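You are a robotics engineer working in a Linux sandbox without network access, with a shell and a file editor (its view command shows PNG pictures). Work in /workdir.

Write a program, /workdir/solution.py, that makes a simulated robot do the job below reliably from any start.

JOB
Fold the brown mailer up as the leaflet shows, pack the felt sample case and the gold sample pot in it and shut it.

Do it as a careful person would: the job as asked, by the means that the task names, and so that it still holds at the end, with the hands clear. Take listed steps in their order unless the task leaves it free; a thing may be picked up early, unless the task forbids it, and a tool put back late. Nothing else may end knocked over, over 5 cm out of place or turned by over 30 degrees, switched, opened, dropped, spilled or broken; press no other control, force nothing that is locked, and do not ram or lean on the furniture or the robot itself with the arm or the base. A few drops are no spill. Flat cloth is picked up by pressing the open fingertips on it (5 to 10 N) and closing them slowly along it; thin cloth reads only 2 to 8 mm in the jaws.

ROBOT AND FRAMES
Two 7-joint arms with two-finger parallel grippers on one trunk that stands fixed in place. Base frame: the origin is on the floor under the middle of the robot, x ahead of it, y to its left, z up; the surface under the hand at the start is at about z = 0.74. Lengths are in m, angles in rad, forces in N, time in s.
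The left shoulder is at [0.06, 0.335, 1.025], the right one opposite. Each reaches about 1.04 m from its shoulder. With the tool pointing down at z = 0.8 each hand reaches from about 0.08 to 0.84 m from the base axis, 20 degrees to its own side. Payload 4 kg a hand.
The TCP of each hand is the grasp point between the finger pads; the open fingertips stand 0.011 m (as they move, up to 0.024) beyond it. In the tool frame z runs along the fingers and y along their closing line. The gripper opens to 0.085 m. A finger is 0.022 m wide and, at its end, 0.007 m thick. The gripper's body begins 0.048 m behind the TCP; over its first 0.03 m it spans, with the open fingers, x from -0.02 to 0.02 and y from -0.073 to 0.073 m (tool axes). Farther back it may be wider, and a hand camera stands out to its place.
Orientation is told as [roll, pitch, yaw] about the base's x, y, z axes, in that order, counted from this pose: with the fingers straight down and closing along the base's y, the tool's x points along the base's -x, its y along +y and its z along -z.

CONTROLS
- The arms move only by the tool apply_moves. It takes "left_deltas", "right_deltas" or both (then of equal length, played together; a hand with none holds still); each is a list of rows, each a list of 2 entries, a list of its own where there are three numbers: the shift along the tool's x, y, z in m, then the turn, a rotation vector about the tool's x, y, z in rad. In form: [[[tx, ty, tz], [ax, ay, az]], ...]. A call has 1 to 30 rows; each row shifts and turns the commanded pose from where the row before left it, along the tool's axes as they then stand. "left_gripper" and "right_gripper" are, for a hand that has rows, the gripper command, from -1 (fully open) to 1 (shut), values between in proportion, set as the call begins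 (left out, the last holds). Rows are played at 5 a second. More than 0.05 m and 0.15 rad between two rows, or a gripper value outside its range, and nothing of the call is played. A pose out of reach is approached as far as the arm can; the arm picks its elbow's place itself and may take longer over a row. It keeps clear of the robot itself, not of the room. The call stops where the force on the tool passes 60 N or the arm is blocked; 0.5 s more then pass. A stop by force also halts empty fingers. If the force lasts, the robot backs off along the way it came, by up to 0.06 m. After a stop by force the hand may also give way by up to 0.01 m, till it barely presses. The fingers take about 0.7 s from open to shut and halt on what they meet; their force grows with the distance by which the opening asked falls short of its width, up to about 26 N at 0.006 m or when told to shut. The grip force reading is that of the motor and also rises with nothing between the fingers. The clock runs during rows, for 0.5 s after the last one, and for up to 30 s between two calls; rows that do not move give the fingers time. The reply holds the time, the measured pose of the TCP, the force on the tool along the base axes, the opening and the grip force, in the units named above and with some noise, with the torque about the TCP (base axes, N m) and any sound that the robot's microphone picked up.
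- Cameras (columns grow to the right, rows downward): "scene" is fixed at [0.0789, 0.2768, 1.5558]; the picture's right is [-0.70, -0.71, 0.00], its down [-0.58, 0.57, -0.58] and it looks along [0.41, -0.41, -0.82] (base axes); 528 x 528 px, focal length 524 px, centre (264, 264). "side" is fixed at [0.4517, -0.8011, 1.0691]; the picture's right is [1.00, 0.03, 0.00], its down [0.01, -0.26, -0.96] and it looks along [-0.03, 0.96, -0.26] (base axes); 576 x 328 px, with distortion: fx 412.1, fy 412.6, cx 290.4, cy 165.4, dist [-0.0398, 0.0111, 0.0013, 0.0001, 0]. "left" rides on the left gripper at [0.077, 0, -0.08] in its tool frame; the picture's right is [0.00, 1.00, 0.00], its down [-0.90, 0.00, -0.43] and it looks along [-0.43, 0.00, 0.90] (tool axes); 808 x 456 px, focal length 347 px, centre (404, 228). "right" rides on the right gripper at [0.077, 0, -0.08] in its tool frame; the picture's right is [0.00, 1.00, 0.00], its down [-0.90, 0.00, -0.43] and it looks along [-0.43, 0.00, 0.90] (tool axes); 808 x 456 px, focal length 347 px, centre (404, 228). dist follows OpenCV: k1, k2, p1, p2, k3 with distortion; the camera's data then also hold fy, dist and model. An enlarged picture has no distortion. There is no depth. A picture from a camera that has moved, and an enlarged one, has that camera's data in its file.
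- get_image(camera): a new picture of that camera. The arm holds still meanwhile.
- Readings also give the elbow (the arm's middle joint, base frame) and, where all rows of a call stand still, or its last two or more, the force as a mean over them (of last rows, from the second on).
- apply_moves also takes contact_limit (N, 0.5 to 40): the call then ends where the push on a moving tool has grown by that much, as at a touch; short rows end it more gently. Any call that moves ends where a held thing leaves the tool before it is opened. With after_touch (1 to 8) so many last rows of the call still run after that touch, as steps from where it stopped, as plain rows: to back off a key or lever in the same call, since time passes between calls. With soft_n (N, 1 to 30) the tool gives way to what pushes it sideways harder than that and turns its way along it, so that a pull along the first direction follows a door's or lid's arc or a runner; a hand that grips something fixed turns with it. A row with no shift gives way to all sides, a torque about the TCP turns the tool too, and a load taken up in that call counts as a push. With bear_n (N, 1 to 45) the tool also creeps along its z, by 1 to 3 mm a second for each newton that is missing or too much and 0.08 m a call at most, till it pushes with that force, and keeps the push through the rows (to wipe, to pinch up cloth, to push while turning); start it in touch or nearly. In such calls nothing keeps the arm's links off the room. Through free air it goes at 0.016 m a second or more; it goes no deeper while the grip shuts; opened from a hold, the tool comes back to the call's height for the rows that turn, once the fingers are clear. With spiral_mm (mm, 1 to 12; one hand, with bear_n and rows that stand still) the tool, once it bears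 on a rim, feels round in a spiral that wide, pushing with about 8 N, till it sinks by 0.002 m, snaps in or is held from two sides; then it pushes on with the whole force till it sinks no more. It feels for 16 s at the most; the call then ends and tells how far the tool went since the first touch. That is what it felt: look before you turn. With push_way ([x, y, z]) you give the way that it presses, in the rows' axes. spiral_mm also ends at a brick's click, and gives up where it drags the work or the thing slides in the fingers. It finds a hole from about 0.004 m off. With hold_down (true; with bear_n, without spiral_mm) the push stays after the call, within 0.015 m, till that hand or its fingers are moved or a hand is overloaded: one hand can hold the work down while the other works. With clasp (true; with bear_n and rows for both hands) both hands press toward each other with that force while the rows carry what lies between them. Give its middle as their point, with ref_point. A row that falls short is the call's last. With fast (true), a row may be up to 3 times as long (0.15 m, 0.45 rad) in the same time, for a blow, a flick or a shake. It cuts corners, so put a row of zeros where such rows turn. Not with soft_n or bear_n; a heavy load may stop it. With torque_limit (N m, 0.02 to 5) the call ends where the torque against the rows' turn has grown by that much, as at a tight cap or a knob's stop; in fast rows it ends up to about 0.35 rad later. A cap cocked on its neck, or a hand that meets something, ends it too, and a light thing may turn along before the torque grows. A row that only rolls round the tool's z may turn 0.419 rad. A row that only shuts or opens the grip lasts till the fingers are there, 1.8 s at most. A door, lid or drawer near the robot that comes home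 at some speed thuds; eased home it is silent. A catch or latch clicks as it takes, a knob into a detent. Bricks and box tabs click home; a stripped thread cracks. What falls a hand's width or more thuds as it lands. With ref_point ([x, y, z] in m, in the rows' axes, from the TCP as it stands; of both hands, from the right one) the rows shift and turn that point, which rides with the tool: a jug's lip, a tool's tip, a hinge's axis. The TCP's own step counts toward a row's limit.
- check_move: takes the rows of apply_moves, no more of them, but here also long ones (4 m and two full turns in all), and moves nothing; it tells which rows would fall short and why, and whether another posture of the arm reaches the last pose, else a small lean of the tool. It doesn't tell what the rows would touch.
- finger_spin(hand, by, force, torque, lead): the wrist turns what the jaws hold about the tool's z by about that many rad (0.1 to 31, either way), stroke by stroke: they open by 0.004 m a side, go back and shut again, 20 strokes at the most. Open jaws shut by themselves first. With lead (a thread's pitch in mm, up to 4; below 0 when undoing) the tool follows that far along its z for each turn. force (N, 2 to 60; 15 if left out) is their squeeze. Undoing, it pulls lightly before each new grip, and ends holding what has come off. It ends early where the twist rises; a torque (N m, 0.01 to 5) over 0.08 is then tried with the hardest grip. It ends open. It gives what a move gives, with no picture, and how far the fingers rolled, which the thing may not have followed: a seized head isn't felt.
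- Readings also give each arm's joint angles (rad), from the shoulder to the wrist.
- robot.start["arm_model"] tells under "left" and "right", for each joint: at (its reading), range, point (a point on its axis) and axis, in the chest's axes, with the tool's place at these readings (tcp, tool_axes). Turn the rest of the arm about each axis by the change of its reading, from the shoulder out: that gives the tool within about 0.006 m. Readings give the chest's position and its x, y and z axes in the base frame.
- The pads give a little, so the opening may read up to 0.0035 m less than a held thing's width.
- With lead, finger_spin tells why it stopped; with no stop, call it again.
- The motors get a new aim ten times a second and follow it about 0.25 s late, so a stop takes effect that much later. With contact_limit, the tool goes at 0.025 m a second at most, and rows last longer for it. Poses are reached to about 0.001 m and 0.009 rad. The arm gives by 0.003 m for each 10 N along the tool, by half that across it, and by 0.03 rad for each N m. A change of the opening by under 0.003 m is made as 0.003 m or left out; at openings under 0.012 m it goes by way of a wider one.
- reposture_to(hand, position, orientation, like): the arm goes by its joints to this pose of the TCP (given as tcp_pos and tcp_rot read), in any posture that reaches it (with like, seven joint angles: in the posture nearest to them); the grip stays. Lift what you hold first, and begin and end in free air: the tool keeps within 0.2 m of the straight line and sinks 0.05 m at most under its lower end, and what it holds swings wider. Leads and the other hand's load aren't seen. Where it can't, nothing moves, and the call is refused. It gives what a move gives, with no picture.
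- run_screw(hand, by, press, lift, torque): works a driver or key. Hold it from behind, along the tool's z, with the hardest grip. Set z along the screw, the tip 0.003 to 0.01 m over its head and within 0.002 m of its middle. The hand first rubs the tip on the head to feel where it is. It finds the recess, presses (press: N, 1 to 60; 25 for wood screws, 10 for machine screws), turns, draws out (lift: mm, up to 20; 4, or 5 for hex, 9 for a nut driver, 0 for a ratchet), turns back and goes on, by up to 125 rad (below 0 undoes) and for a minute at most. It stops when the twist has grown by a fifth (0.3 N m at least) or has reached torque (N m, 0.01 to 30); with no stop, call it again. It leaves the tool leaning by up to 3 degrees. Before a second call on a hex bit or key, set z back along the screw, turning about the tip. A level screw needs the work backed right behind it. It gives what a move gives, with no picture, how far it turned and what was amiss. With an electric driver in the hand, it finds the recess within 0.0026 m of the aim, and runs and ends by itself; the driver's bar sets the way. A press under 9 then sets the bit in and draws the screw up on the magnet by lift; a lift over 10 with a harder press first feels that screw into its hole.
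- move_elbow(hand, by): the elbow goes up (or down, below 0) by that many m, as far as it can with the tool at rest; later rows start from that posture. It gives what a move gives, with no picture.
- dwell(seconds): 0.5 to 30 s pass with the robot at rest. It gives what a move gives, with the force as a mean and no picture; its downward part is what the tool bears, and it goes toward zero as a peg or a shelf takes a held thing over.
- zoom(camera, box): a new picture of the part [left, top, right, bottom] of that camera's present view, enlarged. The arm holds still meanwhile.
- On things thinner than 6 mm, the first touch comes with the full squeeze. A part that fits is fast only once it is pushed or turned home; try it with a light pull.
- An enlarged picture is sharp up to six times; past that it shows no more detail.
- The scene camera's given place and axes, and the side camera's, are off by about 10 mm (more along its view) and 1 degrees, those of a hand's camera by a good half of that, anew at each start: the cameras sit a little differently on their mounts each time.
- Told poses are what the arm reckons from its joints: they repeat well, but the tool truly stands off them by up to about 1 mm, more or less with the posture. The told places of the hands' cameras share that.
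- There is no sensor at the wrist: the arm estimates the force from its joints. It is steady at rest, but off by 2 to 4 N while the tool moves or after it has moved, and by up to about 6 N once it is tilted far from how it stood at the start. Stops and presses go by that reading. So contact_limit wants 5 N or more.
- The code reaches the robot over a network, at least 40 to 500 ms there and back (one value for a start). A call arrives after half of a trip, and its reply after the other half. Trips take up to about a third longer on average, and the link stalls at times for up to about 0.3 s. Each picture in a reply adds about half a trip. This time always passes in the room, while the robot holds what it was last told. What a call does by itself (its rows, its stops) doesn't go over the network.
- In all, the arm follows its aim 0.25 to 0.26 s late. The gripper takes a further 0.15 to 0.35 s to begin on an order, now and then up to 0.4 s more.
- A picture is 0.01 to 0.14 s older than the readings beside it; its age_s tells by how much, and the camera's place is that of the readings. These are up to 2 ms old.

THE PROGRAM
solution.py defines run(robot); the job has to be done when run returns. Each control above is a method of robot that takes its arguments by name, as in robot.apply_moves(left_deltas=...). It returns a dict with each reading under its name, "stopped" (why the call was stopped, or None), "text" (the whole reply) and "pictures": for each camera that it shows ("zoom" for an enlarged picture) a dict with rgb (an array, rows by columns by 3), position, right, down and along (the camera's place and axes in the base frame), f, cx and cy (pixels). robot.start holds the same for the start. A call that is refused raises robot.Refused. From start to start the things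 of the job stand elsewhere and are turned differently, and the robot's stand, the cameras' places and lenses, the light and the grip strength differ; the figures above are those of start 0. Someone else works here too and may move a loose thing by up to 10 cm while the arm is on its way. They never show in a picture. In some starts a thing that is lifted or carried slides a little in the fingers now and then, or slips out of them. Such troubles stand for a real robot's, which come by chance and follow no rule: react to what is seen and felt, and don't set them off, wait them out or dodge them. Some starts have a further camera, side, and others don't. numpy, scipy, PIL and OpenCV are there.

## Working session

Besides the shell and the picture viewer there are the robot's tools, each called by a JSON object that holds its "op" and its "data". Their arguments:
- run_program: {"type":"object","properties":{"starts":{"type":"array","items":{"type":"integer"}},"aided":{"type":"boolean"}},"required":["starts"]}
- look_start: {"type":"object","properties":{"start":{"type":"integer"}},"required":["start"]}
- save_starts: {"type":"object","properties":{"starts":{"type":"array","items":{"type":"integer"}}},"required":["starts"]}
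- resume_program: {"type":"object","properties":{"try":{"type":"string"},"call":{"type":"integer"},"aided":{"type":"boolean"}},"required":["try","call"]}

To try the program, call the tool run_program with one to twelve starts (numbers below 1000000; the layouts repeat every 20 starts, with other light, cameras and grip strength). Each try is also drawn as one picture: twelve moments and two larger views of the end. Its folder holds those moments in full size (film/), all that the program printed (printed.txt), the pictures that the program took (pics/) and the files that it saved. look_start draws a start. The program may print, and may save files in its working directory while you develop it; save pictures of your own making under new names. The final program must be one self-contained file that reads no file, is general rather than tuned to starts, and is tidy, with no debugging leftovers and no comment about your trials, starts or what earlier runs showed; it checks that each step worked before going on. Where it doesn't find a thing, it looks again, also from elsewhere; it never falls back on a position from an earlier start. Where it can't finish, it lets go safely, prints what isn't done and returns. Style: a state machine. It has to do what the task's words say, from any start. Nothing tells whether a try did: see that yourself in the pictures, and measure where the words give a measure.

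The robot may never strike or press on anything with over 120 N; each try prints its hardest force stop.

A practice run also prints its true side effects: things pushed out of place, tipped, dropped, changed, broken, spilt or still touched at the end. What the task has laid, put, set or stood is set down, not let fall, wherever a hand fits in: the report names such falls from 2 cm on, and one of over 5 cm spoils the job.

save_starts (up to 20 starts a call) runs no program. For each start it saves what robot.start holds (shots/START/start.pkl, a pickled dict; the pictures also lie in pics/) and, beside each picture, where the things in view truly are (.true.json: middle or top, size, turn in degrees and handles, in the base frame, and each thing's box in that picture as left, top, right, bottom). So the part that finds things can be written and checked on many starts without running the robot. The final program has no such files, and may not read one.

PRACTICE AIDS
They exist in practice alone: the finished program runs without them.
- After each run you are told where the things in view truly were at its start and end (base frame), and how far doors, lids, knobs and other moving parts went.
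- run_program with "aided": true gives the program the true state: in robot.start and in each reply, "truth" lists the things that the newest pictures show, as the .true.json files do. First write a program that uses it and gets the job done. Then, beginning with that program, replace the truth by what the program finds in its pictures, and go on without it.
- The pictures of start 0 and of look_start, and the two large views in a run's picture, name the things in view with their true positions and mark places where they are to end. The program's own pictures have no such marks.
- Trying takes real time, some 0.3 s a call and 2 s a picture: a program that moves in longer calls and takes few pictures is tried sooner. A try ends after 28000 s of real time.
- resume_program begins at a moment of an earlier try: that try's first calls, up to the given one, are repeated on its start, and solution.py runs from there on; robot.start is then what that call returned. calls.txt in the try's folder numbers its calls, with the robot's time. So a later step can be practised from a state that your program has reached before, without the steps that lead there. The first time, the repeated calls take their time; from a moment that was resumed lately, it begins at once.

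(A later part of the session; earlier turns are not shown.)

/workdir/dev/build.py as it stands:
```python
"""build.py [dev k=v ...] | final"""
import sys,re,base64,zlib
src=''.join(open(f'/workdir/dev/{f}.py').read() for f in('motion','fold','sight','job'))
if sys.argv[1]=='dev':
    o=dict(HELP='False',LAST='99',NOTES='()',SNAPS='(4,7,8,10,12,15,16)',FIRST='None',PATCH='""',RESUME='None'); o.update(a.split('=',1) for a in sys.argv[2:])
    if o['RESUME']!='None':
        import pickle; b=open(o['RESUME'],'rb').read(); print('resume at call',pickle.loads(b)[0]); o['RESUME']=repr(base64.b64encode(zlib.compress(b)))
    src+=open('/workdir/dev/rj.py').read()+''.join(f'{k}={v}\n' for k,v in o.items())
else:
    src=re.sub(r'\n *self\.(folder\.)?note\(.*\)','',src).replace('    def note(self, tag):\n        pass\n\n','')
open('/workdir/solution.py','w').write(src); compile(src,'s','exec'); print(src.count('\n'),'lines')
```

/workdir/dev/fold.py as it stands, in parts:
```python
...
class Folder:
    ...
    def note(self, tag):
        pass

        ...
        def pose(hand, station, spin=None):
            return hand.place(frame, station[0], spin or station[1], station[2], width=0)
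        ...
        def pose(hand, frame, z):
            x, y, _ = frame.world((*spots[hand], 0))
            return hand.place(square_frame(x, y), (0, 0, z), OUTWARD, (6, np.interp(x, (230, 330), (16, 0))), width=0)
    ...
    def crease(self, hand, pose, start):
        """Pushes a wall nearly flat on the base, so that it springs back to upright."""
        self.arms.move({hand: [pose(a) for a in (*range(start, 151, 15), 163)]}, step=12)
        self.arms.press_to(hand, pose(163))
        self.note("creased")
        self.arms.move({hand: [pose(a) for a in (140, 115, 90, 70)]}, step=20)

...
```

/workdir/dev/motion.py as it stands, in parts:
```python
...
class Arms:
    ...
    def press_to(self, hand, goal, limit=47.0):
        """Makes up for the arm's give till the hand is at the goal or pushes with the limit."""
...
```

```bash
cd /workdir && for s in 309 311 312 313 314; do echo "=== $s"; awk '/^7 /{f=1} f{print} /TROUBLE|^8 /{if(f&&n++>=0){getline; print; exit}}' runs/044_start$s/log.txt | bash /tmp/lg | grep -v "^    see" | cut -c1-175; done
```

```text
=== 309
7 ight ears in #198 t320 [449 -58] -89.0 0 front82 back80 rfe71 rbe68 lfe-41 lbe-35 L[-4,5,32]w0 R[0,1,0]w0 E237 q6 [ 0.5 -0.4]
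  lifted   #203 t331 [449 -58] -89.0 0 front82 back80 rfe71 rbe68 rin62 lfe-41 lbe-35 L[-3,5,32]w0 R[-3,-12,17]w86 E237 q6 [0.5 0.4]
  pinched  #207 t337 [449 -58] -89.0 0 front82 back80 rfe71 rbe68 rout9 rtop12 rin68 lfe-41 lbe-35 L[-4,4,32]w0 R[1,3,0]w3 E237 q6 [0.5 0.4]
  raised   #209 t341 [450 -61] -89.0 1 front83 back82 rtop-3 rin-14 lfe-40 lbe-32 lout2 L[-2,2,31]w0 R[2,-1,-12]w4 E238 q6 [0.5 0.3]
  regrip   #212 t346 [450 -61] -89.0 0 front83 back82 rin-6 lfe-40 lbe-32 L[-3,2,33]w0 R[0,-4,2]w3 E237 q6 [0.5 0.3]
  bent     #213 t349 [450 -61] -89.0 0 front83 back82 rfe71 rbe68 rout20 rtop66 rin15 lfe-40 lbe-32 L[-3,2,33]w0 R[1,-8,6]w4 E237 q6 [0.5 0.5]
  opened   #214 t351 [450 -61] -89.0 0 front83 back82 rfe71 rbe68 rout26 rtop48 rin18 lfe-40 lbe-32 L[-3,2,33]w0 R[0,-2,2]w24 E237 q6 [0.5 0.5]
  pushed   #215 t354 [450 -61] -89.0 0 front81 back79 rfe84 rbe83 rout66 rtop35 rin9 lfe-40 lbe-32 L[-3,2,33]w0 R[1,-2,0]w24 E237 q6 [0.5 0.5]
  left     #216 t355 [450 -61] -89.0 0 front81 back79 rfe78 rbe76 rtop32 rin8 lfe-40 lbe-32 L[-3,2,33]w0 R[-1,1,0]w24 E237 q6 [0.5 0.7]
  outside  #217 t357 [450 -61] -89.0 0 front81 back79 rfe78 rbe76 rout46 rtop32 rin8 lfe-40 lbe-32 L[-3,2,33]w0 R[1,2,0]w48 E237 q6 [0.5 0.9]
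  roll     #218 t359 [450 -61] -89.0 0 front81 back79 rfe78 rbe76 rout46 rtop32 rin8 lfe-40 lbe-32 L[-3,2,33]w0 R[2,2,0]w48 E237 q6 [0.5 0.7]
  roll     #221 t364 [450 -61] -89.0 0 front81 back79 rtop50 rin20 lfe-40 lbe-31 L[-2,2,33]w0 R[2,1,1]w48 E237 q6 [0.5 0.4]
  roll     #224 t367 [450 -61] -89.0 0 front82 back80 rbe96 rtop69 rin64 lfe-40 lbe-31 L[-3,2,32]w0 R[1,-3,3]w37 E237 q6 [0.5 0.1]
  shut     #228 t372 [450 -61] -89.0 0 front82 back81 rtop64 rin116 lfe-40 lbe-31 L[-2,2,32]w0 R[-1,-5,-3]w9 E237 q6 [0.5 0.1]
  press    #235 t382 [450 -62] -89.0 2 front82 back82 tuck4 rtop71 rin102 lbe-31 L[-4,5,17]w0 R[1,-3,1]w15 E269 q6 [-0.5  0.1]
  press    #238 t386 [451 -62] -89.0 3 front82 back82 tuck4 rtop70 rin106 lbe-31 L[-4,7,27]w0 R[1,-5,0]w15 E249 q6 [-0.5  0.2]
  press    #241 t390 [452 -63] -90.0 3 front82 back82 tuck4 rtop70 rin109 lbe-31 L[-5,7,31]w0 R[2,-5,-1]w15 E249 q6 [-0.5  0.1]
  press    #244 t394 [454 -63] -91.0 4 front83 back83 tuck4 rtop70 rin109 lbe-31 L[-7,9,38]w0 R[2,-5,0]w16 E249 q6 [-0.5  0.1]
  press    #247 t398 [455 -63] -91.0 3 front83 back83 tuck4 rtop70 rin109 lbe-31 L[-4,8,35]w0 R[4,-5,0]w15 E249 q6 [-0.5  0.1]
  press    #250 t401 [456 -63] -92.0 3 front83 back83 tuck4 rtop70 rin109 lbe-31 L[-5,7,37]w0 R[1,-5,0]w15 E248 q6 [-0.5  0.1]
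  press    #253 t405 [457 -64] -92.0 3 front83 back83 tuck4 rtop70 rin109 lbe-31 L[-6,8,37]w0 R[2,-6,0]w15 E248 q6 [-0.5  0.1]
TROUBLE the tabs did not click
trouble    #268 t423 [453 -58] -89.0 0 front83 back83 rfe80 rbe80 rtop40 rin65 lfe-40 lbe-31 L[-6,7,33]w0 R[0,2,0]w30 E275 q6 [-0.5 -0.3]
=== 311
7 ight ears in #178 t315 [451 -59] -88.0 0 front83 back83 rfe71 rbe67 lfe-42 lbe-36 L[-4,6,32]w0 R[-1,0,1]w0 E245 q6 [0.5 0.2]
  lifted   #183 t328 [452 -59] -88.0 0 front83 back83 rfe72 rbe67 rin63 lfe-42 lbe-36 L[-4,7,31]w0 R[-4,-13,19]w86 E245 q6 [0.5 0.4]
  pinched  #187 t334 [452 -59] -88.0 0 front83 back83 rfe71 rbe67 rout9 rtop12 rin68 lfe-42 lbe-36 L[-4,7,31]w0 R[0,-2,1]w3 E245 q6 [0.5 0.4]
  raised   #189 t339 [453 -62] -88.0 1 front83 back82 rtop-3 rin-14 lfe-41 lbe-33 lout2 L[-3,4,31]w0 R[3,-2,-10]w3 E246 q6 [0.5 0.3]
  regrip   #193 t346 [453 -62] -88.0 0 front83 back82 rfe95 rbe95 rtop2 rin-7 lfe-41 lbe-33 L[-4,4,32]w0 R[1,-6,1]w3 E245 q6 [0.5 0.3]
  bent     #194 t349 [453 -62] -88.0 0 front83 back82 rfe72 rbe67 rout20 rtop66 rin15 lfe-41 lbe-33 L[-4,4,31]w0 R[0,-10,8]w4 E245 q6 [0.5 0.5]
  opened   #195 t352 [453 -62] -88.0 0 front83 back81 rfe71 rbe67 rout27 rtop49 rin16 lfe-41 lbe-33 L[-4,4,32]w0 R[1,-1,5]w24 E245 q6 [0.5 0.5]
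  pushed   #196 t354 [453 -62] -88.0 0 front81 back80 rfe84 rbe83 rout67 rtop35 rin5 lfe-41 lbe-33 L[-3,4,31]w0 R[1,-1,1]w24 E245 q6 [0.5 0.5]
  left     #197 t356 [453 -62] -88.0 0 front81 back80 rfe78 rbe76 rtop32 rin4 lfe-41 lbe-33 L[-4,4,32]w0 R[-1,0,3]w24 E245 q6 [0.5 0.7]
  outside  #198 t358 [453 -62] -88.0 0 front81 back80 rfe78 rbe76 rtop32 rin4 lfe-41 lbe-33 L[-3,4,31]w0 R[-1,-1,0]w48 E244 q6 [0.5 0.8]
  roll     #199 t360 [453 -62] -88.0 0 front81 back80 rfe78 rbe76 rout46 rtop32 rin4 lfe-41 lbe-33 L[-4,4,31]w0 R[-1,0,-1]w48 E245 q6 [0.5 0.6]
  roll     #202 t365 [453 -62] -88.0 0 front81 back80 rtop49 rin15 lfe-41 lbe-32 L[-3,4,32]w0 R[-1,-3,0]w48 E245 q6 [0.5 0.2]
  roll     #205 t370 [453 -62] -88.0 0 front82 back81 rfe97 rbe97 rtop71 rin63 lfe-41 lbe-32 L[-3,3,31]w0 R[1,-4,6]w35 E245 q6 [ 0.5 -0.3]
  shut     #209 t377 [453 -62] -88.0 0 front82 back82 rtop66 rin114 lfe-41 lbe-32 L[-3,3,31]w0 R[0,-6,3]w9 E245 q6 [ 0.5 -0.4]
  press    #216 t388 [454 -63] -88.0 1 front82 back82 tuck4 rtop74 rin99 lbe-32 L[-4,7,17]w0 R[0,-4,2]w15 E263 q6 [-0.5 -0.4]
  press    #219 t393 [455 -64] -89.0 3 front82 back82 tuck4 rtop73 rin100 lbe-32 L[-7,10,28]w0 R[2,-7,2]w15 E233 q6 [-0.5 -0.4]
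  press    #222 t398 [457 -64] -90.0 2 front82 back82 tuck4 rtop73 rin100 lbe-32 L[-5,9,31]w0 R[2,-6,0]w16 E233 q6 [-0.5 -0.4]
  press    #225 t403 [458 -64] -90.0 3 front82 back82 tuck4 rtop73 rin100 lbe-32 L[-6,11,37]w0 R[2,-10,2]w16 E233 q6 [-0.5 -0.4]
  press    #228 t408 [460 -65] -91.0 3 front82 back82 tuck4 rtop73 rin100 lbe-32 L[-6,11,36]w0 R[2,-8,1]w16 E232 q6 [-0.5 -0.4]
  press    #231 t413 [461 -65] -92.0 2 front82 back82 tuck4 rtop73 rin100 lbe-32 L[-4,9,37]w0 R[0,-7,1]w16 E232 q6 [-0.5 -0.4]
  press    #234 t418 [462 -65] -92.0 2 front82 back82 tuck4 rtop73 rin99 lbe-32 L[-5,10,37]w0 R[2,-8,1]w16 E232 q6 [-0.5 -0.4]
TROUBLE the tabs did not click
trouble    #249 t440 [457 -59] -89.0 0 front83 back83 rfe80 rbe80 rout49 rtop42 rin65 lfe-41 lbe-32 L[-7,8,32]w0 R[0,1,1]w30 E279 q6 [-0.5 -0.5]
=== 312
7 ight ears in #209 t303 [460 -56] -89.0 0 front82 back82 rfe70 rbe64 lfe-42 lbe-36 L[-5,6,32]w0 R[-2,1,-3]w0 E253 q6 [0.5 0.3]
  lifted   #214 t314 [460 -56] -89.0 0 front82 back82 rfe70 rbe64 rin61 lfe-42 lbe-36 L[-5,7,32]w0 R[-3,-12,15]w86 E253 q6 [0.5 0.4]
  pinched  #218 t319 [460 -57] -89.0 0 front82 back82 rfe70 rbe64 rout9 rtop12 rin68 lfe-42 lbe-36 L[-5,8,32]w0 R[1,1,-1]w3 E253 q6 [0.5 0.4]
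  raised   #220 t323 [461 -60] -89.0 1 front83 back82 rtop-3 rin-13 lfe-41 lbe-31 L[-3,3,32]w0 R[0,-3,-13]w3 E252 q6 [0.5 0.3]
  # 221 stopped in row 2 (left hand): the force on the tool passed its limit at 60 N
TROUBLE stopped in row 2 (left hand): the force on the tool passed its limit at 60 N
trouble    #222 t324 [462 -55] -90.0 0 front83 back82 rout81 lfe-41 lbe-31 L[0,2,2]w0 R[-1,-2,0]w8 E253 q6 [0.5 0.3]
=== 313
7 ight ears in #190 t282 [448 -58] -89.0 0 front82 back83 rfe73 rbe65 lfe-42 lbe-35 L[-6,7,31]w0 R[-2,2,-2]w0 E235 q6 [0.5 0.2]
  lifted   #195 t294 [448 -58] -89.0 0 front82 back83 rfe73 rbe65 rin64 lfe-42 lbe-35 L[-5,6,30]w0 R[-3,-11,18]w86 E235 q6 [0.5 0.4]
  pinched  #199 t299 [448 -58] -89.0 0 front82 back83 rfe73 rbe65 rout5 rtop12 rin73 lfe-42 lbe-35 L[-6,7,33]w0 R[-2,0,-1]w3 E235 q6 [0.5 0.4]
  raised   #201 t303 [449 -60] -89.0 0 front81 back80 rtop-3 rin-15 lfe-42 lbe-33 L[-5,5,31]w0 R[-2,-2,-1]w3 E235 q6 [0.5 0.3]
  regrip   #205 t309 [449 -60] -89.0 0 front81 back80 rin-5 lfe-42 lbe-33 L[-4,4,31]w0 R[-1,-3,1]w3 E235 q6 [0.5 0.3]
  bent     #206 t311 [449 -60] -89.0 0 front81 back80 rfe73 rbe65 rout20 rtop72 rin10 lfe-42 lbe-33 L[-4,5,31]w0 R[-2,-4,4]w3 E235 q6 [0.5 0.5]
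  opened   #207 t314 [449 -60] -89.0 0 front81 back80 rfe73 rbe65 rout24 rtop52 rin17 lfe-42 lbe-33 L[-4,4,31]w0 R[0,2,2]w24 E235 q6 [0.5 0.5]
  pushed   #208 t316 [449 -60] -89.0 0 front81 back80 rfe83 rbe82 rout64 rtop39 rin9 lfe-41 lbe-33 L[-4,4,31]w0 R[-1,0,0]w24 E235 q6 [0.5 0.5]
  left     #209 t317 [449 -60] -89.0 0 front81 back80 rfe78 rbe76 rtop36 rin8 lfe-41 lbe-33 L[-4,4,31]w0 R[1,2,-2]w24 E235 q6 [0.5 0.6]
  outside  #210 t319 [449 -60] -89.0 0 front81 back80 rfe78 rbe76 rout45 rtop36 rin8 lfe-41 lbe-33 L[-5,5,31]w0 R[-1,3,-1]w48 E235 q6 [0.5 0.8]
  roll     #211 t321 [449 -60] -89.0 0 front81 back80 rfe78 rbe76 rout45 rtop36 rin8 lfe-41 lbe-33 L[-4,5,31]w0 R[-3,0,0]w48 E235 q6 [0.5 0.6]
  roll     #214 t325 [449 -60] -89.0 0 front81 back80 rout84 rtop55 rin21 lfe-41 lbe-33 L[-4,4,30]w0 R[-1,1,-1]w48 E235 q6 [0.5 0.2]
  roll     #218 t330 [449 -60] -89.0 0 front82 back81 rbe95 rtop71 rin63 lfe-41 lbe-33 L[-5,4,31]w0 R[-1,0,3]w36 E235 q6 [ 0.5 -0.3]
  shut     #223 t336 [449 -60] -89.0 0 front82 back82 rtop69 rin111 lfe-41 lbe-32 L[-4,4,31]w0 R[-1,-3,-1]w9 E235 q6 [ 0.5 -0.4]
  press    #230 t345 [449 -61] -88.0 1 front82 back82 tuck4 rtop74 rin98 lbe-32 L[-5,3,19]w0 R[-1,-1,-2]w15 E269 q6 [-0.5 -0.4]
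  press    #233 t349 [451 -61] -89.0 3 front83 back82 tuck4 rtop70 rin109 lbe-32 L[-6,4,27]w0 R[1,-3,-2]w15 E243 q6 [-0.5 -0.4]
  press    #236 t353 [467 -66] -100.0 0 front83 back83 tuck4 rtop69 rin109 lbe-32 L[-2,0,5]w0 R[-2,-1,0]w16 E244 q6 [-0.6 -0.4]
TROUBLE the tabs did not click
trouble    #250 t371 [450 -59] -89.0 0 front83 back83 rfe80 rbe80 rtop41 rin67 lfe-41 lbe-32 L[-5,6,33]w0 R[0,1,-2]w30 E281 q6 [-0.6 -0.5]
=== 314
7 ight ears in #173 t259 [452 -58] -90.0 0 front82 back80 rfe68 rbe64 lfe-41 lbe-35 L[-6,6,31]w0 R[0,-1,0]w0 E231 q6 [0.5 0.4]
  lifted   #178 t269 [452 -58] -90.0 0 front82 back80 rfe69 rbe64 rin61 lfe-41 lbe-35 L[-5,6,30]w0 R[-4,-14,20]w86 E231 q6 [0.5 0.7]
  pinched  #182 t275 [453 -58] -90.0 0 front82 back80 rfe68 rbe64 rout8 rtop12 rin69 lfe-41 lbe-35 L[-5,5,31]w0 R[-1,-2,1]w3 E231 q6 [0.5 0.6]
  raised   #184 t279 [453 -61] -90.0 0 front82 back80 rtop-3 rin-14 lfe-40 lbe-31 L[-4,0,30]w0 R[4,-4,-7]w4 E230 q6 [0.5 0.4]
  regrip   #189 t286 [454 -61] -90.0 0 front82 back80 rin-5 lfe-40 lbe-31 L[-4,1,32]w0 R[1,-7,1]w3 E230 q6 [0.5 0.4]
  bent     #190 t288 [454 -61] -90.0 0 front82 back80 rfe68 rbe64 rout20 rtop68 rin14 lfe-40 lbe-31 L[-3,1,32]w0 R[-1,-8,3]w4 E230 q6 [0.5 0.8]
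  opened   #191 t291 [454 -61] -90.0 0 front82 back80 rfe68 rbe64 rout24 rtop50 rin19 lfe-40 lbe-31 L[-4,1,32]w0 R[0,-1,-1]w24 E230 q6 [0.5 0.8]
  pushed   #192 t293 [454 -61] -90.0 0 front81 back79 rfe84 rbe83 rout66 rtop36 rin9 lfe-40 lbe-30 L[-3,1,32]w0 R[1,-2,1]w24 E230 q6 [0.5 0.7]
  left     #193 t294 [454 -61] -90.0 0 front81 back79 rfe77 rbe75 rtop34 rin8 lfe-40 lbe-30 L[-3,1,32]w0 R[0,-2,-1]w24 E230 q6 [0.5 0.8]
  outside  #194 t296 [454 -61] -90.0 0 front81 back79 rfe77 rbe75 rtop34 rin8 lfe-40 lbe-30 L[-3,1,31]w0 R[0,-1,-1]w48 E230 q6 [0.5 0.9]
  roll     #195 t298 [454 -61] -90.0 0 front81 back79 rfe77 rbe75 rout45 rtop34 rin8 lfe-40 lbe-30 L[-3,1,32]w0 R[2,1,1]w48 E230 q6 [0.5 0.6]
  roll     #198 t302 [454 -61] -90.0 0 front81 back79 rtop52 rin20 lfe-40 lbe-30 L[-3,0,31]w0 R[3,-4,0]w48 E230 q6 [0.5 0.2]
  roll     #202 t307 [454 -61] -90.0 0 front82 back80 rbe95 rtop65 rin69 lfe-40 lbe-30 L[-3,1,31]w0 R[0,-4,6]w37 E230 q6 [ 0.5 -0.1]
  shut     #207 t313 [454 -61] -90.0 0 front82 back81 rtop60 rin120 lfe-40 lbe-30 L[-4,1,32]w0 R[2,-7,-8]w9 E230 q6 [ 0.5 -0.1]
  # 212 move_e l E 236 [ 0.3  0.8 -0.3  2.   1.  -0.5  1.6]
  press    #215 t324 [453 -61] -90.0 1 front82 back82 tuck4 rtop65 rin107 lbe-30 L[-4,5,18]w0 R[0,-5,0]w15 E293 q6 [-0.6 -0.1]
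  press    #218 t328 [467 -65] -98.0 0 front82 back82 tuck4 rtop63 rin117 lbe-30 L[-2,2,1]w0 R[-1,-4,1]w14 E210 q6 [-0.6 -0.1]
TROUBLE the tabs did not click
trouble    #231 t345 [454 -59] -90.0 0 front82 back82 rfe80 rbe80 rtop37 rin70 lfe-40 lbe-30 L[-7,7,33]w0 R[-1,0,0]w30 E315 q6 [-0.7 -0.1]
```

```bash
cd /workdir && for s in 044_start310 044_start318 044_start319 041_start216; do echo "=== $s"; awk '/^7 /{f=1} f{print} /^10 /{exit}' runs/$s/log.txt | grep -E "^  (shut|press)|^(8|9|10) |click" | sed -E 's/ (tuck|[lr]wing|lid)-?[0-9]+//g; s/ E[0-9]+ q6.*//; s/ t[0-9]+ \[[^]]*\] -?[0-9.]+//' | cut -c1-175; done
```

```text
=== 044_start310
  shut     #233 0 front83 back82 rfe90 rbe90 rout90 rtop68 rin112 lfe-42 lbe-34 L[0,0,32]w0 R[-2,-6,-3]w10
  press    #240 1 front83 back82 rfe89 rbe89 rout89 rtop74 rin98 lbe-34 L[-2,2,20]w0 R[-1,-3,-1]w15
  # 243 heard: click, click
  press    #243 3 front83 back83 rfe90 rbe90 rout90 rtop80 rin99 lbe-34 L[-2,3,26]w0 R[-1,-5,-1]w14
  press    #246 2 front87 back87 rfe90 rbe90 rout90 rtop95 rin86 lbe-34 L[-1,4,26]w0 R[1,-6,3]w15
8 ight wall in #257 0 front88 back88 rfe90 rbe90 rout90 rtop93 rin86 lbe-34 L[0,0,1]w0 R[-1,0,-1]w30
9 left ears in #295 0 front88 back88 rfe90 rbe90 rout90 rtop94 rin86 lfe76 lbe70 L[1,0,1]w0 R[-5,-4,33]w0
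  shut     #338 0 front88 back88 rfe90 rbe90 rout90 rtop90 rin89 lfe90 lbe90 lout90 ltop72 lin108 L[1,0,-2]w9 R[-3,0,31]w0
  # 343 heard: click, click
  press    #344 1 front89 back89 rtop90 rin90 lfe90 lbe90 lout90 ltop92 lin87 L[0,0,-1]w14 R[-2,0,21]w0
10 left wall in #354 0 front89 back89 rfe90 rbe90 rout90 rtop90 rin90 ltop93 L[1,0,0]w30 R[1,-1,-2]w0
=== 044_start318
  shut     #222 0 front82 back82 rfe90 rbe90 rout90 rtop68 rin112 lfe-41 lbe-32 L[-4,1,31]w0 R[2,-7,-1]w9
  press    #229 1 front82 back82 rfe89 rbe89 rout89 rtop73 rin99 lbe-32 L[-6,4,21]w0 R[2,-1,0]w15
  # 232 heard: click, click
  press    #232 3 front83 back83 rfe90 rbe90 rout90 rtop80 rin99 lbe-32 L[-7,3,26]w0 R[4,-4,0]w14
  press    #235 3 front88 back88 rfe90 rbe90 rout90 rtop95 rin85 lbe-32 L[-5,3,26]w0 R[4,-4,0]w15
8 ight wall in #248 0 front88 back88 rfe90 rbe90 rout90 rtop93 rin86 lbe-32 L[-1,-3,1]w0 R[0,1,-1]w30
9 left ears in #287 0 front88 back88 rfe90 rbe90 rout90 rtop93 rin86 lfe75 lbe67 L[0,-3,0]w0 R[-2,0,32]w0
  shut     #333 0 front87 back87 rfe90 rbe90 rout90 rtop86 rin93 lfe90 lbe90 lout90 ltop73 lin108 L[-2,0,0]w10 R[0,2,32]w0
  # 338 heard: click, click
  press    #339 1 front89 back89 rtop86 rin93 lfe90 lbe90 lout90 ltop95 lin86 L[-1,-3,1]w14 R[0,1,22]w0
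10 left wall in #349 0 front89 back89 rfe90 rbe90 rout90 rtop86 rin93 ltop94 L[-1,-3,0]w30 R[0,1,0]w0
=== 044_start319
  shut     #230 0 front82 back81 rfe90 rbe90 rout90 rtop61 rin119 lfe-40 lbe-29 L[-4,5,32]w0 R[1,-7,-4]w9
  press    #238 1 front82 back82 rfe90 rbe90 rout90 rtop63 rin109 lbe-29 L[-2,6,20]w0 R[3,-5,2]w15
  press    #241 2 front83 back83 rfe90 rbe90 rout90 rtop71 rin102 lbe-29 L[-2,7,26]w0 R[4,-6,2]w15
  # 244 heard: click, click
  press    #244 3 front84 back84 rfe90 rbe90 rout90 rtop86 rin95 lbe-29 L[-3,8,31]w0 R[4,-7,2]w15
  press    #247 3 front87 back87 rfe90 rbe90 rout90 rtop95 rin85 lbe-29 L[-2,8,28]w0 R[3,-6,2]w15
8 ight wall in #258 0 front88 back88 rfe90 rbe90 rout90 rtop93 rin86 lbe-29 L[0,1,0]w0 R[2,-1,2]w30
9 left ears in #299 0 front88 back88 rfe90 rbe90 rout90 rtop93 rin86 lfe72 lbe65 L[1,1,-1]w0 R[0,-2,31]w0
  shut     #347 0 front88 back87 rfe90 rbe90 rout90 rtop81 rin98 lfe90 lbe90 lout90 ltop70 lin110 L[-1,1,-3]w9 R[1,-1,32]w0
  press    #353 1 front88 back88 rtop81 rin98 lfe90 lbe90 lout90 ltop70 lin109 L[0,1,-1]w14 R[-2,-2,20]w0
  # 355 heard: click, click
  press    #356 1 front89 back89 rtop81 rin98 lfe90 lbe90 lout90 ltop85 lin94 L[0,1,0]w14 R[0,-1,26]w0
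10 left wall in #366 0 front89 back89 rfe90 rbe90 rout90 rtop81 rin98 ltop85 L[0,1,-2]w30 R[1,-1,3]w0
=== 041_start216
  shut     #269 0 front81 back81 rfe90 rbe90 rout90 rtop59 rin120 lfe-41 lbe-28 L[-5,5,33]w0 R[1,-5,-1]w9
  press    #276 0 front82 back82 rfe90 rbe90 rout90 rtop61 rin110 lbe-28 L[-3,2,13]w0 R[1,0,-2]w14
  press    #279 3 front82 back82 rfe90 rbe90 rout90 rtop70 rin103 lbe-28 L[-4,2,27]w0 R[2,-1,-1]w15
  press    #282 3 front83 back83 rfe90 rbe90 rout90 rtop75 rin104 lbe-28 L[-5,3,31]w0 R[1,-2,-1]w14
  # 285 heard: click, click
  press    #285 4 front83 back83 rfe90 rbe90 rout90 rtop80 rin99 lbe-28 L[-5,4,37]w0 R[1,-4,0]w15
  press    #288 3 front88 back88 rfe90 rbe90 rout90 rtop83 rin98 lbe-28 L[-2,2,28]w0 R[1,-3,-2]w15
8 ight wall in #298 0 front88 back88 rfe90 rbe90 rout90 rtop81 rin98 lbe-28 L[2,0,-3]w0 R[1,1,-1]w30
9 left ears in #333 0 front88 back88 rfe90 rbe90 rout90 rtop81 rin98 lfe74 lbe69 L[0,-1,-3]w0 R[-4,-4,33]w0
  shut     #379 0 front87 back87 rfe90 rbe90 rout90 rtop81 rin98 lfe90 lbe90 lout90 ltop72 lin109 L[-1,-1,0]w9 R[-1,-1,30]w0
  # 384 heard: click, click
  press    #385 1 front89 back89 rtop81 rin98 lfe90 lbe90 lout90 ltop86 lin94 L[-1,-1,-3]w14 R[-1,-2,23]w0
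10 left wall in #395 0 front89 back89 rfe90 rbe90 rout90 rtop81 rin98 ltop89 L[1,1,-4]w30 R[0,0,1]w0
```

```bash
cd /workdir && grep -h "creased" runs/044_*/log.txt | sed -E 's/ E[0-9]+ q6.*//; s/ t[0-9]+ \[[^]]*\] -?[0-9.]+//' | cut -c1-150; grep -hE "^(4|6) " runs/044_start31[0-3]/log.txt | sed -E 's/ L\[.*//; s/ t[0-9]+ \[[^]]*\] -?[0-9.]+//';  awk '/^6 /{f=1} f{print} /^7 /{exit}' runs/044_start309/log.txt | grep -E "^  ear" | cut -c1-150; sed -n 1,60p dev/lsim.py | cut -c1-260
```

```text
  creased  #127 0 front30 back162 rbe-72 lbe-72 L[-3,0,32]w56 R[11,-6,36]w0
  creased  #171 0 front162 back85 rfe-79 rbe-36 lfe-79 lbe-36 L[-3,6,31]w0 R[-9,-1,32]w0
  creased  #121 0 front23 back163 rbe-78 lbe-78 L[1,3,32]w52 R[15,-8,30]w0
  creased  #177 0 front161 back85 rfe-79 rbe-38 lfe-79 lbe-38 L[-2,4,32]w0 R[-2,-2,24]w0
  creased  #110 0 front30 back162 rbe-72 lbe-72 L[-3,2,32]w54 R[10,-6,34]w0
  creased  #155 0 front161 back88 rfe-78 rbe-36 lfe-78 lbe-36 L[-5,6,30]w0 R[1,4,20]w0
  creased  #128 0 front28 back163 rbe-74 lbe-74 L[-2,2,32]w54 R[12,-5,38]w0
  creased  #186 0 front161 back84 rfe-78 rbe-36 lfe-78 lbe-36 L[-4,6,32]w0 R[2,-1,24]w0
  creased  #122 0 front29 back162 rbe-71 lbe-71 L[-3,2,31]w53 R[11,-2,35]w0
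  creased  #167 0 front161 back84 rfe-78 rbe-35 lfe-78 lbe-35 L[-5,3,32]w0 R[4,4,26]w0
  creased  #103 0 front28 back162 rbe-71 lbe-71 L[-4,2,32]w52 R[9,-9,34]w0
  creased  #148 0 front160 back86 rfe-77 rbe-35 lfe-77 lbe-35 L[-4,6,32]w0 R[3,3,21]w0
  creased  #108 0 front29 back163 rbe-75 lbe-75 L[-4,-2,31]w51 R[11,-5,36]w0
  creased  #165 0 front161 back85 rfe-78 rbe-37 lfe-78 lbe-37 L[-5,4,31]w0 R[5,3,22]w0
  creased  #127 0 front29 back160 rbe-64 lbe-64 L[-2,1,32]w52 R[11,-7,36]w0
  creased  #170 0 front161 back84 rfe-79 rbe-33 lfe-79 lbe-33 L[-4,7,31]w0 R[-5,-4,28]w0
4 he back wall #128 0 back93 rbe-38 lbe-38
6 e front wall #183 0 front93 back85 rbe-38 lfe-43 lbe-38
4 he back wall #116 0 back91 rbe-36 lbe-36
6 e front wall #161 0 front92 back88 rbe-36 lfe-42 lbe-36
6 e front wall #263 0 front83 tuck4 rfe80 rbe80 rout49 rtop42 rin65 lfe-41
6 e front wall #318 0 front82 tuck4 rfe74 rbe69 rout10 rtop72 rin111 lfe-41
6 e front wall #497 0 front80 rfe85 rbe73 rwing8 rout11 rtop57 rin123 lfe-34
4 he back wall #135 0 back90 rbe-36 lbe-36
6 e front wall #192 0 front91 back84 rbe-36 lfe-42 lbe-36
6 e front wall #270 0 front83 tuck4 rfe69 rbe64 rout12 lfe-41
4 he back wall #128 0 back89 rbe-35 lbe-35
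6 e front wall #173 0 front91 back84 rbe-35 lfe-42 lbe-35
6 e front wall #264 0 front83 tuck4 rfe80 rbe80 rout49 rtop41 rin67 lfe-41
  ear      #187 t284 [448 -57] -89.0 0 front90 back80 rfe-41 rbe130 lfe-41 lbe-35 L[-6,7,31]w0 R[0,1,0]w0 E251 q6 [ 0.1 -0.5]
  ear      #192 t305 [448 -58] -89.0 0 front82 back80 rfe141 rbe68 lfe-41 lbe-35 L[-4,5,32]w0 R[1,0,0]w0 E237 q6 [ 0.5 -0.6]
"""Local stand-in: hinged blank + two floating hands, same calls as the real robot."""
import numpy as np, mujoco, cv2, pickle
from scipy.spatial import ConvexHull
from scipy.spatial.transform import Rotation as Rot
from PIL import Image
from ik import Arm
R0=np.diag([-1.,1,-1]); T=2.8; ZT=0.74
def mx(p): return [(-x,y) for x,y in p]
def my(p): return [(x,-y) for x,y in p]
def rect(x0,x1,y0,y1): return [(x0,y0),(x1,y0),(x1,y1),(x0,y1)]
EAR=[(90,59.5),(138,59.5),(141.5,62.5),(141.5,96.3),(117.5,110.6),(90,112.8)]
WING=[(82.1,118),(88,118),(100,123),(117,139),(133,163),(133,200),(82.1,218.5)]
TUCK=[(-80,225),(80,225),(80,258),(74,272),(60,277.5),(-60,277.5),(-74,272),(-80,258)]
# name: parent, pivot, axis, outline, crease length
P={'front':('base',(0,-56.5),(-1,0),rect(-90,90,-115.1,-56.5),180),
   'back':('base',(0,56.5),(1,0),rect(-90,90,56.5,115.7),180),
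   'lid':('back',(0,115.7),(1,0),rect(-83.5,83.5,115.7,225),167),
   'tuck':('lid',(0,225),(1,0),TUCK,160)}
for s,f,k in(('r',lambda p:p,1),('l',mx,-1)):
    P[s+'fe']=('front',(90*k,0),(0,-k),f(my(EAR)),54); P[s+'be']=('back',(90*k,0),(0,-k),f(EAR),54)
    P[s+'wing']=('lid',(82.1*k,0),(0,-k),f(WING),100)
    P[s+'out']=('base',(93.2*k,0),(0,-k),f(rect(93.2,152.3,-57.3,57.3)),113)
    P[s+'top']=(s+'out',(152.3*k,0),(0,-k),f(rect(152.3,159.1,-53,53)),106)
    P[s+'in']=(s+'top',(159.1*k,0),(0,-k),f([(159.1,-53),(216.3,-52),(216.3,52),(159.1,53)]),106)
NAMES=list(P)
def v(a): return ' '.join(f'{x/1000:.6f}' for x in np.ravel(a))
def build(mu):
    meshes=[]; 
    def mesh(pts):
        meshes.append(f'<mesh name="m{len(meshes)}" vertex="{v(pts)}"/>'); return f'm{len(meshes)-1}'
    def slab(o): return mesh([(x,y,z) for x,y in o for z in(-T/2,T/2)])
    def body(n):
        par,pv,ax,o,L=P[n]; k=0.86*L/1000
        return (f'<body name="{n}"><joint name="{n}" pos="{v([*pv,0])}" axis="{ax[0]} {ax[1]} 0" stiffness="{k}" damping="{k*0.03}" frictionloss="{k*0.03}" armature="4e-5" range="-178 178" solreffriction="0.004 1" solimpfriction="0.99 0.999 0.001"/>'
                f'<geom class="card" type="mesh" mesh="{slab(o)}"/>'+''.join(body(c) for c in P if P[c][0]==n)+'</body>')
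    box=f'<body name="base" pos="0.45 0 0.7414"><joint type="free" name="base" armature="0"/><geom class="card" type="mesh" mesh="{slab(rect(-93.2,93.2,-56.5,56.5))}"/>'+''.join(body(c) for c in P if P[c][0]=='base')+'</body>'
    def prism(yz,hx,k=1): return mesh([(x,k*y,z) for y,z in yz for x in(-hx,hx)])
    def cyl(r,z0,z1): return mesh([(r*np.cos(a),r*np.sin(a),z) for a in np.arange(12)*np.pi/6 for z in(z0,z1)])
    def cub(x0,x1,y,z0,z1): return mesh([(x,yy,z) for x in(x0,x1) for yy in(-y,y) for z in(z0,z1)])
    hands='';eq='';act=''
    for i,h in enumerate(('left','right')):
        ct=2<<i; g=lambda m,nm,cl='hand': f'<geom name="{h}_{nm}" class="{cl}" type="mesh" mesh="{m}" contype="{ct}" conaffinity="{7-ct}"/>'
        cam=mesh([(82+a*.9*12+c*-.43*12,b*12,-101+a*.43*12+c*.9*12) for a in(-1,1) for b in(-1,1) for c in(-1,1)])
        s=f'<body name="{h}" pos="0.4 {0.3-0.6*i} 1.1" gravcomp="1"><freejoint name="{h}"/><inertial pos="0 0 0" mass="3" diaginertia=".03 .03 .03"/><site name="{h}"/>'
        s+=g(prism([(-20,-50),(20,-50),(42,-82),(37,-101),(-37,-101),(-42,-82)],15),'palm')+g(cyl(38.5,-101,-310),'body')+g(cub(-55,-32,14,-123,-84),'block')+g(cam,'cam')+g(cub(37,79,45,-171,-135),'bump')
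        s+=g(mesh([(x,y,z+d) for x,z in((37,-122),(74,-107)) for y in(-6,6) for d in(-5,5)]),'strut')
        for j,k in enumerate((1,-1)):
            J=lambda nm,y,z: f'<joint name="{h}{nm}{j}" pos="{v([0,k*y,z])}" axis="{k} 0 0" armature="0.002" damping="0.02"/><inertial pos="0 0 0" mass=".02" diaginertia="1e-5 1e-5 1e-5"/>'
            s+=f'<body gravcomp="1">{J("k",13.2,-77.5)}'+g(prism([(8,-73),(17,-83),(55,-37),(46,-29)],17,k),f'knuckle{j}')
            s+=f'<body gravcomp="1">{J("f",50.2,-33.5)}'+g(cub(0,0,0,0,0) if 0 else mesh([(x,k*y,z) for x in(-11,11) for y in(42.7,49.4) for z in(-26.5,11)]),f'pad{j}','pad')
            s+=g(prism([(48,-30),(55.7,-30),(55.7,0),(54,4.5),(48,4.5)],7.5,k),f'back{j}')+g(prism([(44,-36),(55.7,-26),(70,-34),(72,-44),(62,-46),(46,-40)],11,k),f'foll{j}')+'</body></body>'
            s+=f'<body gravcomp="1">{J("d",30.6,-83.5)}'+g(prism([(56,-93),(68,-94),(75,-38),(63,-36)],13.5,k),f'coup{j}')+'</body>'
            sr='solref="0.004 1" solimp="0.99 0.999 0.001"'
            eq+=f'<joint joint1="{h}f{j}" joint2="{h}k{j}" polycoef="0 -1 0 0 0" {sr}/><joint joint1="{h}d{j}" joint2="{h}k{j}" {sr}/>'
        eq+=f'<joint joint1="{h}k0" joint2="{h}k1" {sr}/>'
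        hands+=s+f'</body><body name="{h}m" mocap="true"><site name="{h}m"/></body>'
        act+=f'<position name="{h}g" joint="{h}k0" kp="55" kv="0.6" forcerange="-2.9 2.9"/>'
    items=f'<body name="case" pos="0.5 0.4 0.7485"><freejoint name="case"/><geom name="case" type="box" size=".029 .021 .0085" mass="0.03" conaffinity="7"/></body><body name="pot" pos="0.5 -0.4 0.7485"><freejoint name="pot"/><geom name="pot" type="cylinder" si
    return f'''<mujoco><option timestep="0.001" integrator="implicitfast" cone="elliptic" impratio="10"/>
<default><geom solref="0.003 1" solimp="0.97 0.995 0.0005" friction="{mu['table']} 0.002 0.0001"/>
```

```bash
cd /workdir && python - <<'E'
import sys; sys.path.insert(0,'dev'); from ed import *
sub('fold','''(*range(start, 151, 15), 163)]}, step=12)
        self.arms.press_to(hand, pose(163))''','''(*range(start, 151, 15), 163)]}, step=12)
        self.arms.press_to(hand, pose(163))
        self.note("creased")
        self.arms.press_to(hand, pose(170), 50)''')
E
python dev/build.py dev RESUME=runs/044_start309/state4.pkl FIRST=4 LAST=8 'SNAPS=()'
```

```text
resume at call 98
1705 lines
```

{"op": "resume_program", "data": {"try": "044_start309", "call": 98, "aided": true}}

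```text
start 309: the program ran to its end; ended at 913 s after 478 calls; force stops 1, the hardest at 60 N; side effects: none; picture: runs/045_start309/film.png
truly, at the start (base frame, m): brown mailer middle [0.5, 0.042, 0.741], turned -124.0 degrees; felt sample case middle [0.378, 0.26, 0.748], turned -16.0 degrees; brown mailer inside top [0.504, 0.039, 0.743], turned -124.0 degrees; gold sample pot middle [0.423, -0.209, 0.748], turned -97.0 degrees; brown mailer left front ear middle [0.493, 0.184, 0.741], turned to -0.0 degrees (shut 90.0, open 0.0); brown mailer left wall top middle [0.586, 0.172, 0.741], turned to 0.0 degrees (shut 90.0, open 0.0); brown mailer left inner wall middle [0.604, 0.198, 0.741], turned to 0.0 degrees (shut 90.0, open 0.0); brown mailer left outer wall middle [0.568, 0.144, 0.741], turned to -0.0 degrees (shut 90.0, open 0.0); brown mailer front wall middle [0.429, 0.089, 0.741], turned to 0.0 degrees (shut 90.0, open 0.0); brown mailer right inner wall middle [0.396, -0.115, 0.741], turned to 0.0 degrees (shut 90.0, open 0.0); brown mailer left back ear middle [0.634, 0.091, 0.741], turned to 0.0 degrees (shut 90.0, open 0.0); brown mailer right wall top middle [0.414, -0.088, 0.741], turned to 0.0 degrees (shut 90.0, open 0.0); brown mailer right back ear middle [0.507, -0.101, 0.741], turned to 0.0 degrees (shut 90.0, open 0.0); brown mailer right outer wall middle [0.432, -0.061, 0.741], turned to -0.0 degrees (shut 90.0, open 0.0); brown mailer right lid wing middle [0.586, -0.139, 0.741], turned to 0.0 degrees (shut 90.0, open 0.0); brown mailer back wall middle [0.572, -0.006, 0.741], turned to -0.0 degrees (shut 90.0, open 0.0)
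truly, at the end (base frame, m): brown mailer middle [0.506, -0.045, 0.742], turned -74.0 degrees; felt sample case middle [0.378, 0.26, 0.748], turned -16.0 degrees; brown mailer inside top [0.509, -0.043, 0.743], turned -74.0 degrees; gold sample pot middle [0.356, -0.326, 0.748], turned -89.0 degrees; brown mailer right lid wing middle [0.6, -0.123, 0.856], turned to 26.6 degrees (shut 90.0, open 0.0); brown mailer right back ear middle [0.57, -0.128, 0.774], turned to 71.0 degrees (shut 90.0, open 0.0); brown mailer lid middle [0.581, -0.023, 0.853], turned to -0.2 degrees (shut 90.0, open 0.0); brown mailer tuck flap middle [0.595, -0.019, 0.933], turned to 3.7 degrees (shut 90.0, open 0.0); brown mailer left lid wing middle [0.553, 0.077, 0.854], turned to 0.1 degrees (shut 90.0, open 0.0); brown mailer front wall middle [0.446, -0.062, 0.77], turned to 79.6 degrees (shut 90.0, open 0.0); brown mailer right wall top middle [0.547, -0.191, 0.757], turned to 64.4 degrees (shut 90.0, open 0.0); brown mailer right inner wall middle [0.54, -0.164, 0.753], turned to 117.6 degrees (shut 90.0, open 0.0); brown mailer right outer wall middle [0.539, -0.162, 0.747], turned to 11.5 degrees (shut 90.0, open 0.0); brown mailer back wall middle [0.565, -0.027, 0.771], turned to 78.9 degrees (shut 90.0, open 0.0); brown mailer left front ear middle [0.403, 0.041, 0.767], turned to -33.2 degrees (shut 90.0, open 0.0); brown mailer left back ear middle [0.546, 0.083, 0.767], turned to -30.9 degrees (shut 90.0, open 0.0)
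truly, parts that move: brown mailer left front ear turns from 90 (shut) to 0 (open) degrees: -0 at the start, -78.9 to 0.1 on the way, -33.2 at the end; brown mailer left wall top turns from 90 (shut) to 0 (open) degrees: 0 at the start, -0.5 to 0.5 on the way, -0 at the end; brown mailer left inner wall turns from 90 (shut) to 0 (open) degrees: 0 at the start, 0 to 0.6 on the way, 0.2 at the end; brown mailer left outer wall turns from 90 (shut) to 0 (open) degrees: -0 at the start, -0.2 to 2.7 on the way, 0.1 at the end; brown mailer front wall turns from 90 (shut) to 0 (open) degrees: 0 at the start, 0 to 162.3 on the way, 79.6 at the end; brown mailer right inner wall turns from 90 (shut) to 0 (open) degrees: 0 at the start, -14.5 to 122.7 on the way, 117.6 at the end; brown mailer left back ear turns from 90 (shut) to 0 (open) degrees: 0 at the start, -78.8 to 0.3 on the way, -30.9 at the end; brown mailer right wall top turns from 90 (shut) to 0 (open) degrees: 0 at the start, -3.3 to 73.4 on the way, 64.4 at the end
Trouble at 'fold the right ears in': it found no way there; nothing moved
Trouble at 'roll the right wall in': the tabs did not click
Trouble at 'roll the right wall in': the side wall does not come off the table
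Trouble at 'fold the right ears in': stopped in row 15 (left hand): the force on the tool passed its limit at 60 N (the readings are from after the stop); the commanded pose is now the measured one
Trouble at 'roll the right wall in': the side wall does not come off the table
Trouble at 'raise the front wall': the mailer does not get to its place
Trouble at 'fold the right ears in': the right hand does not reach
Trouble in letting go: the right hand does not reach
Trouble in letting go: the right hand does not reach
Trouble at 'fold the right ears in': the right hand does not reach
Trouble in letting go: the right hand does not reach
Trouble in letting go: the right hand does not reach
Not done: fold the right ears in, roll the right wall in, fold the left ears in, roll the left wall in, pack the felt sample case, pack the gold sample pot, stand the lid up, fold the wings in, bend the tuck flap, shut the lid.
```

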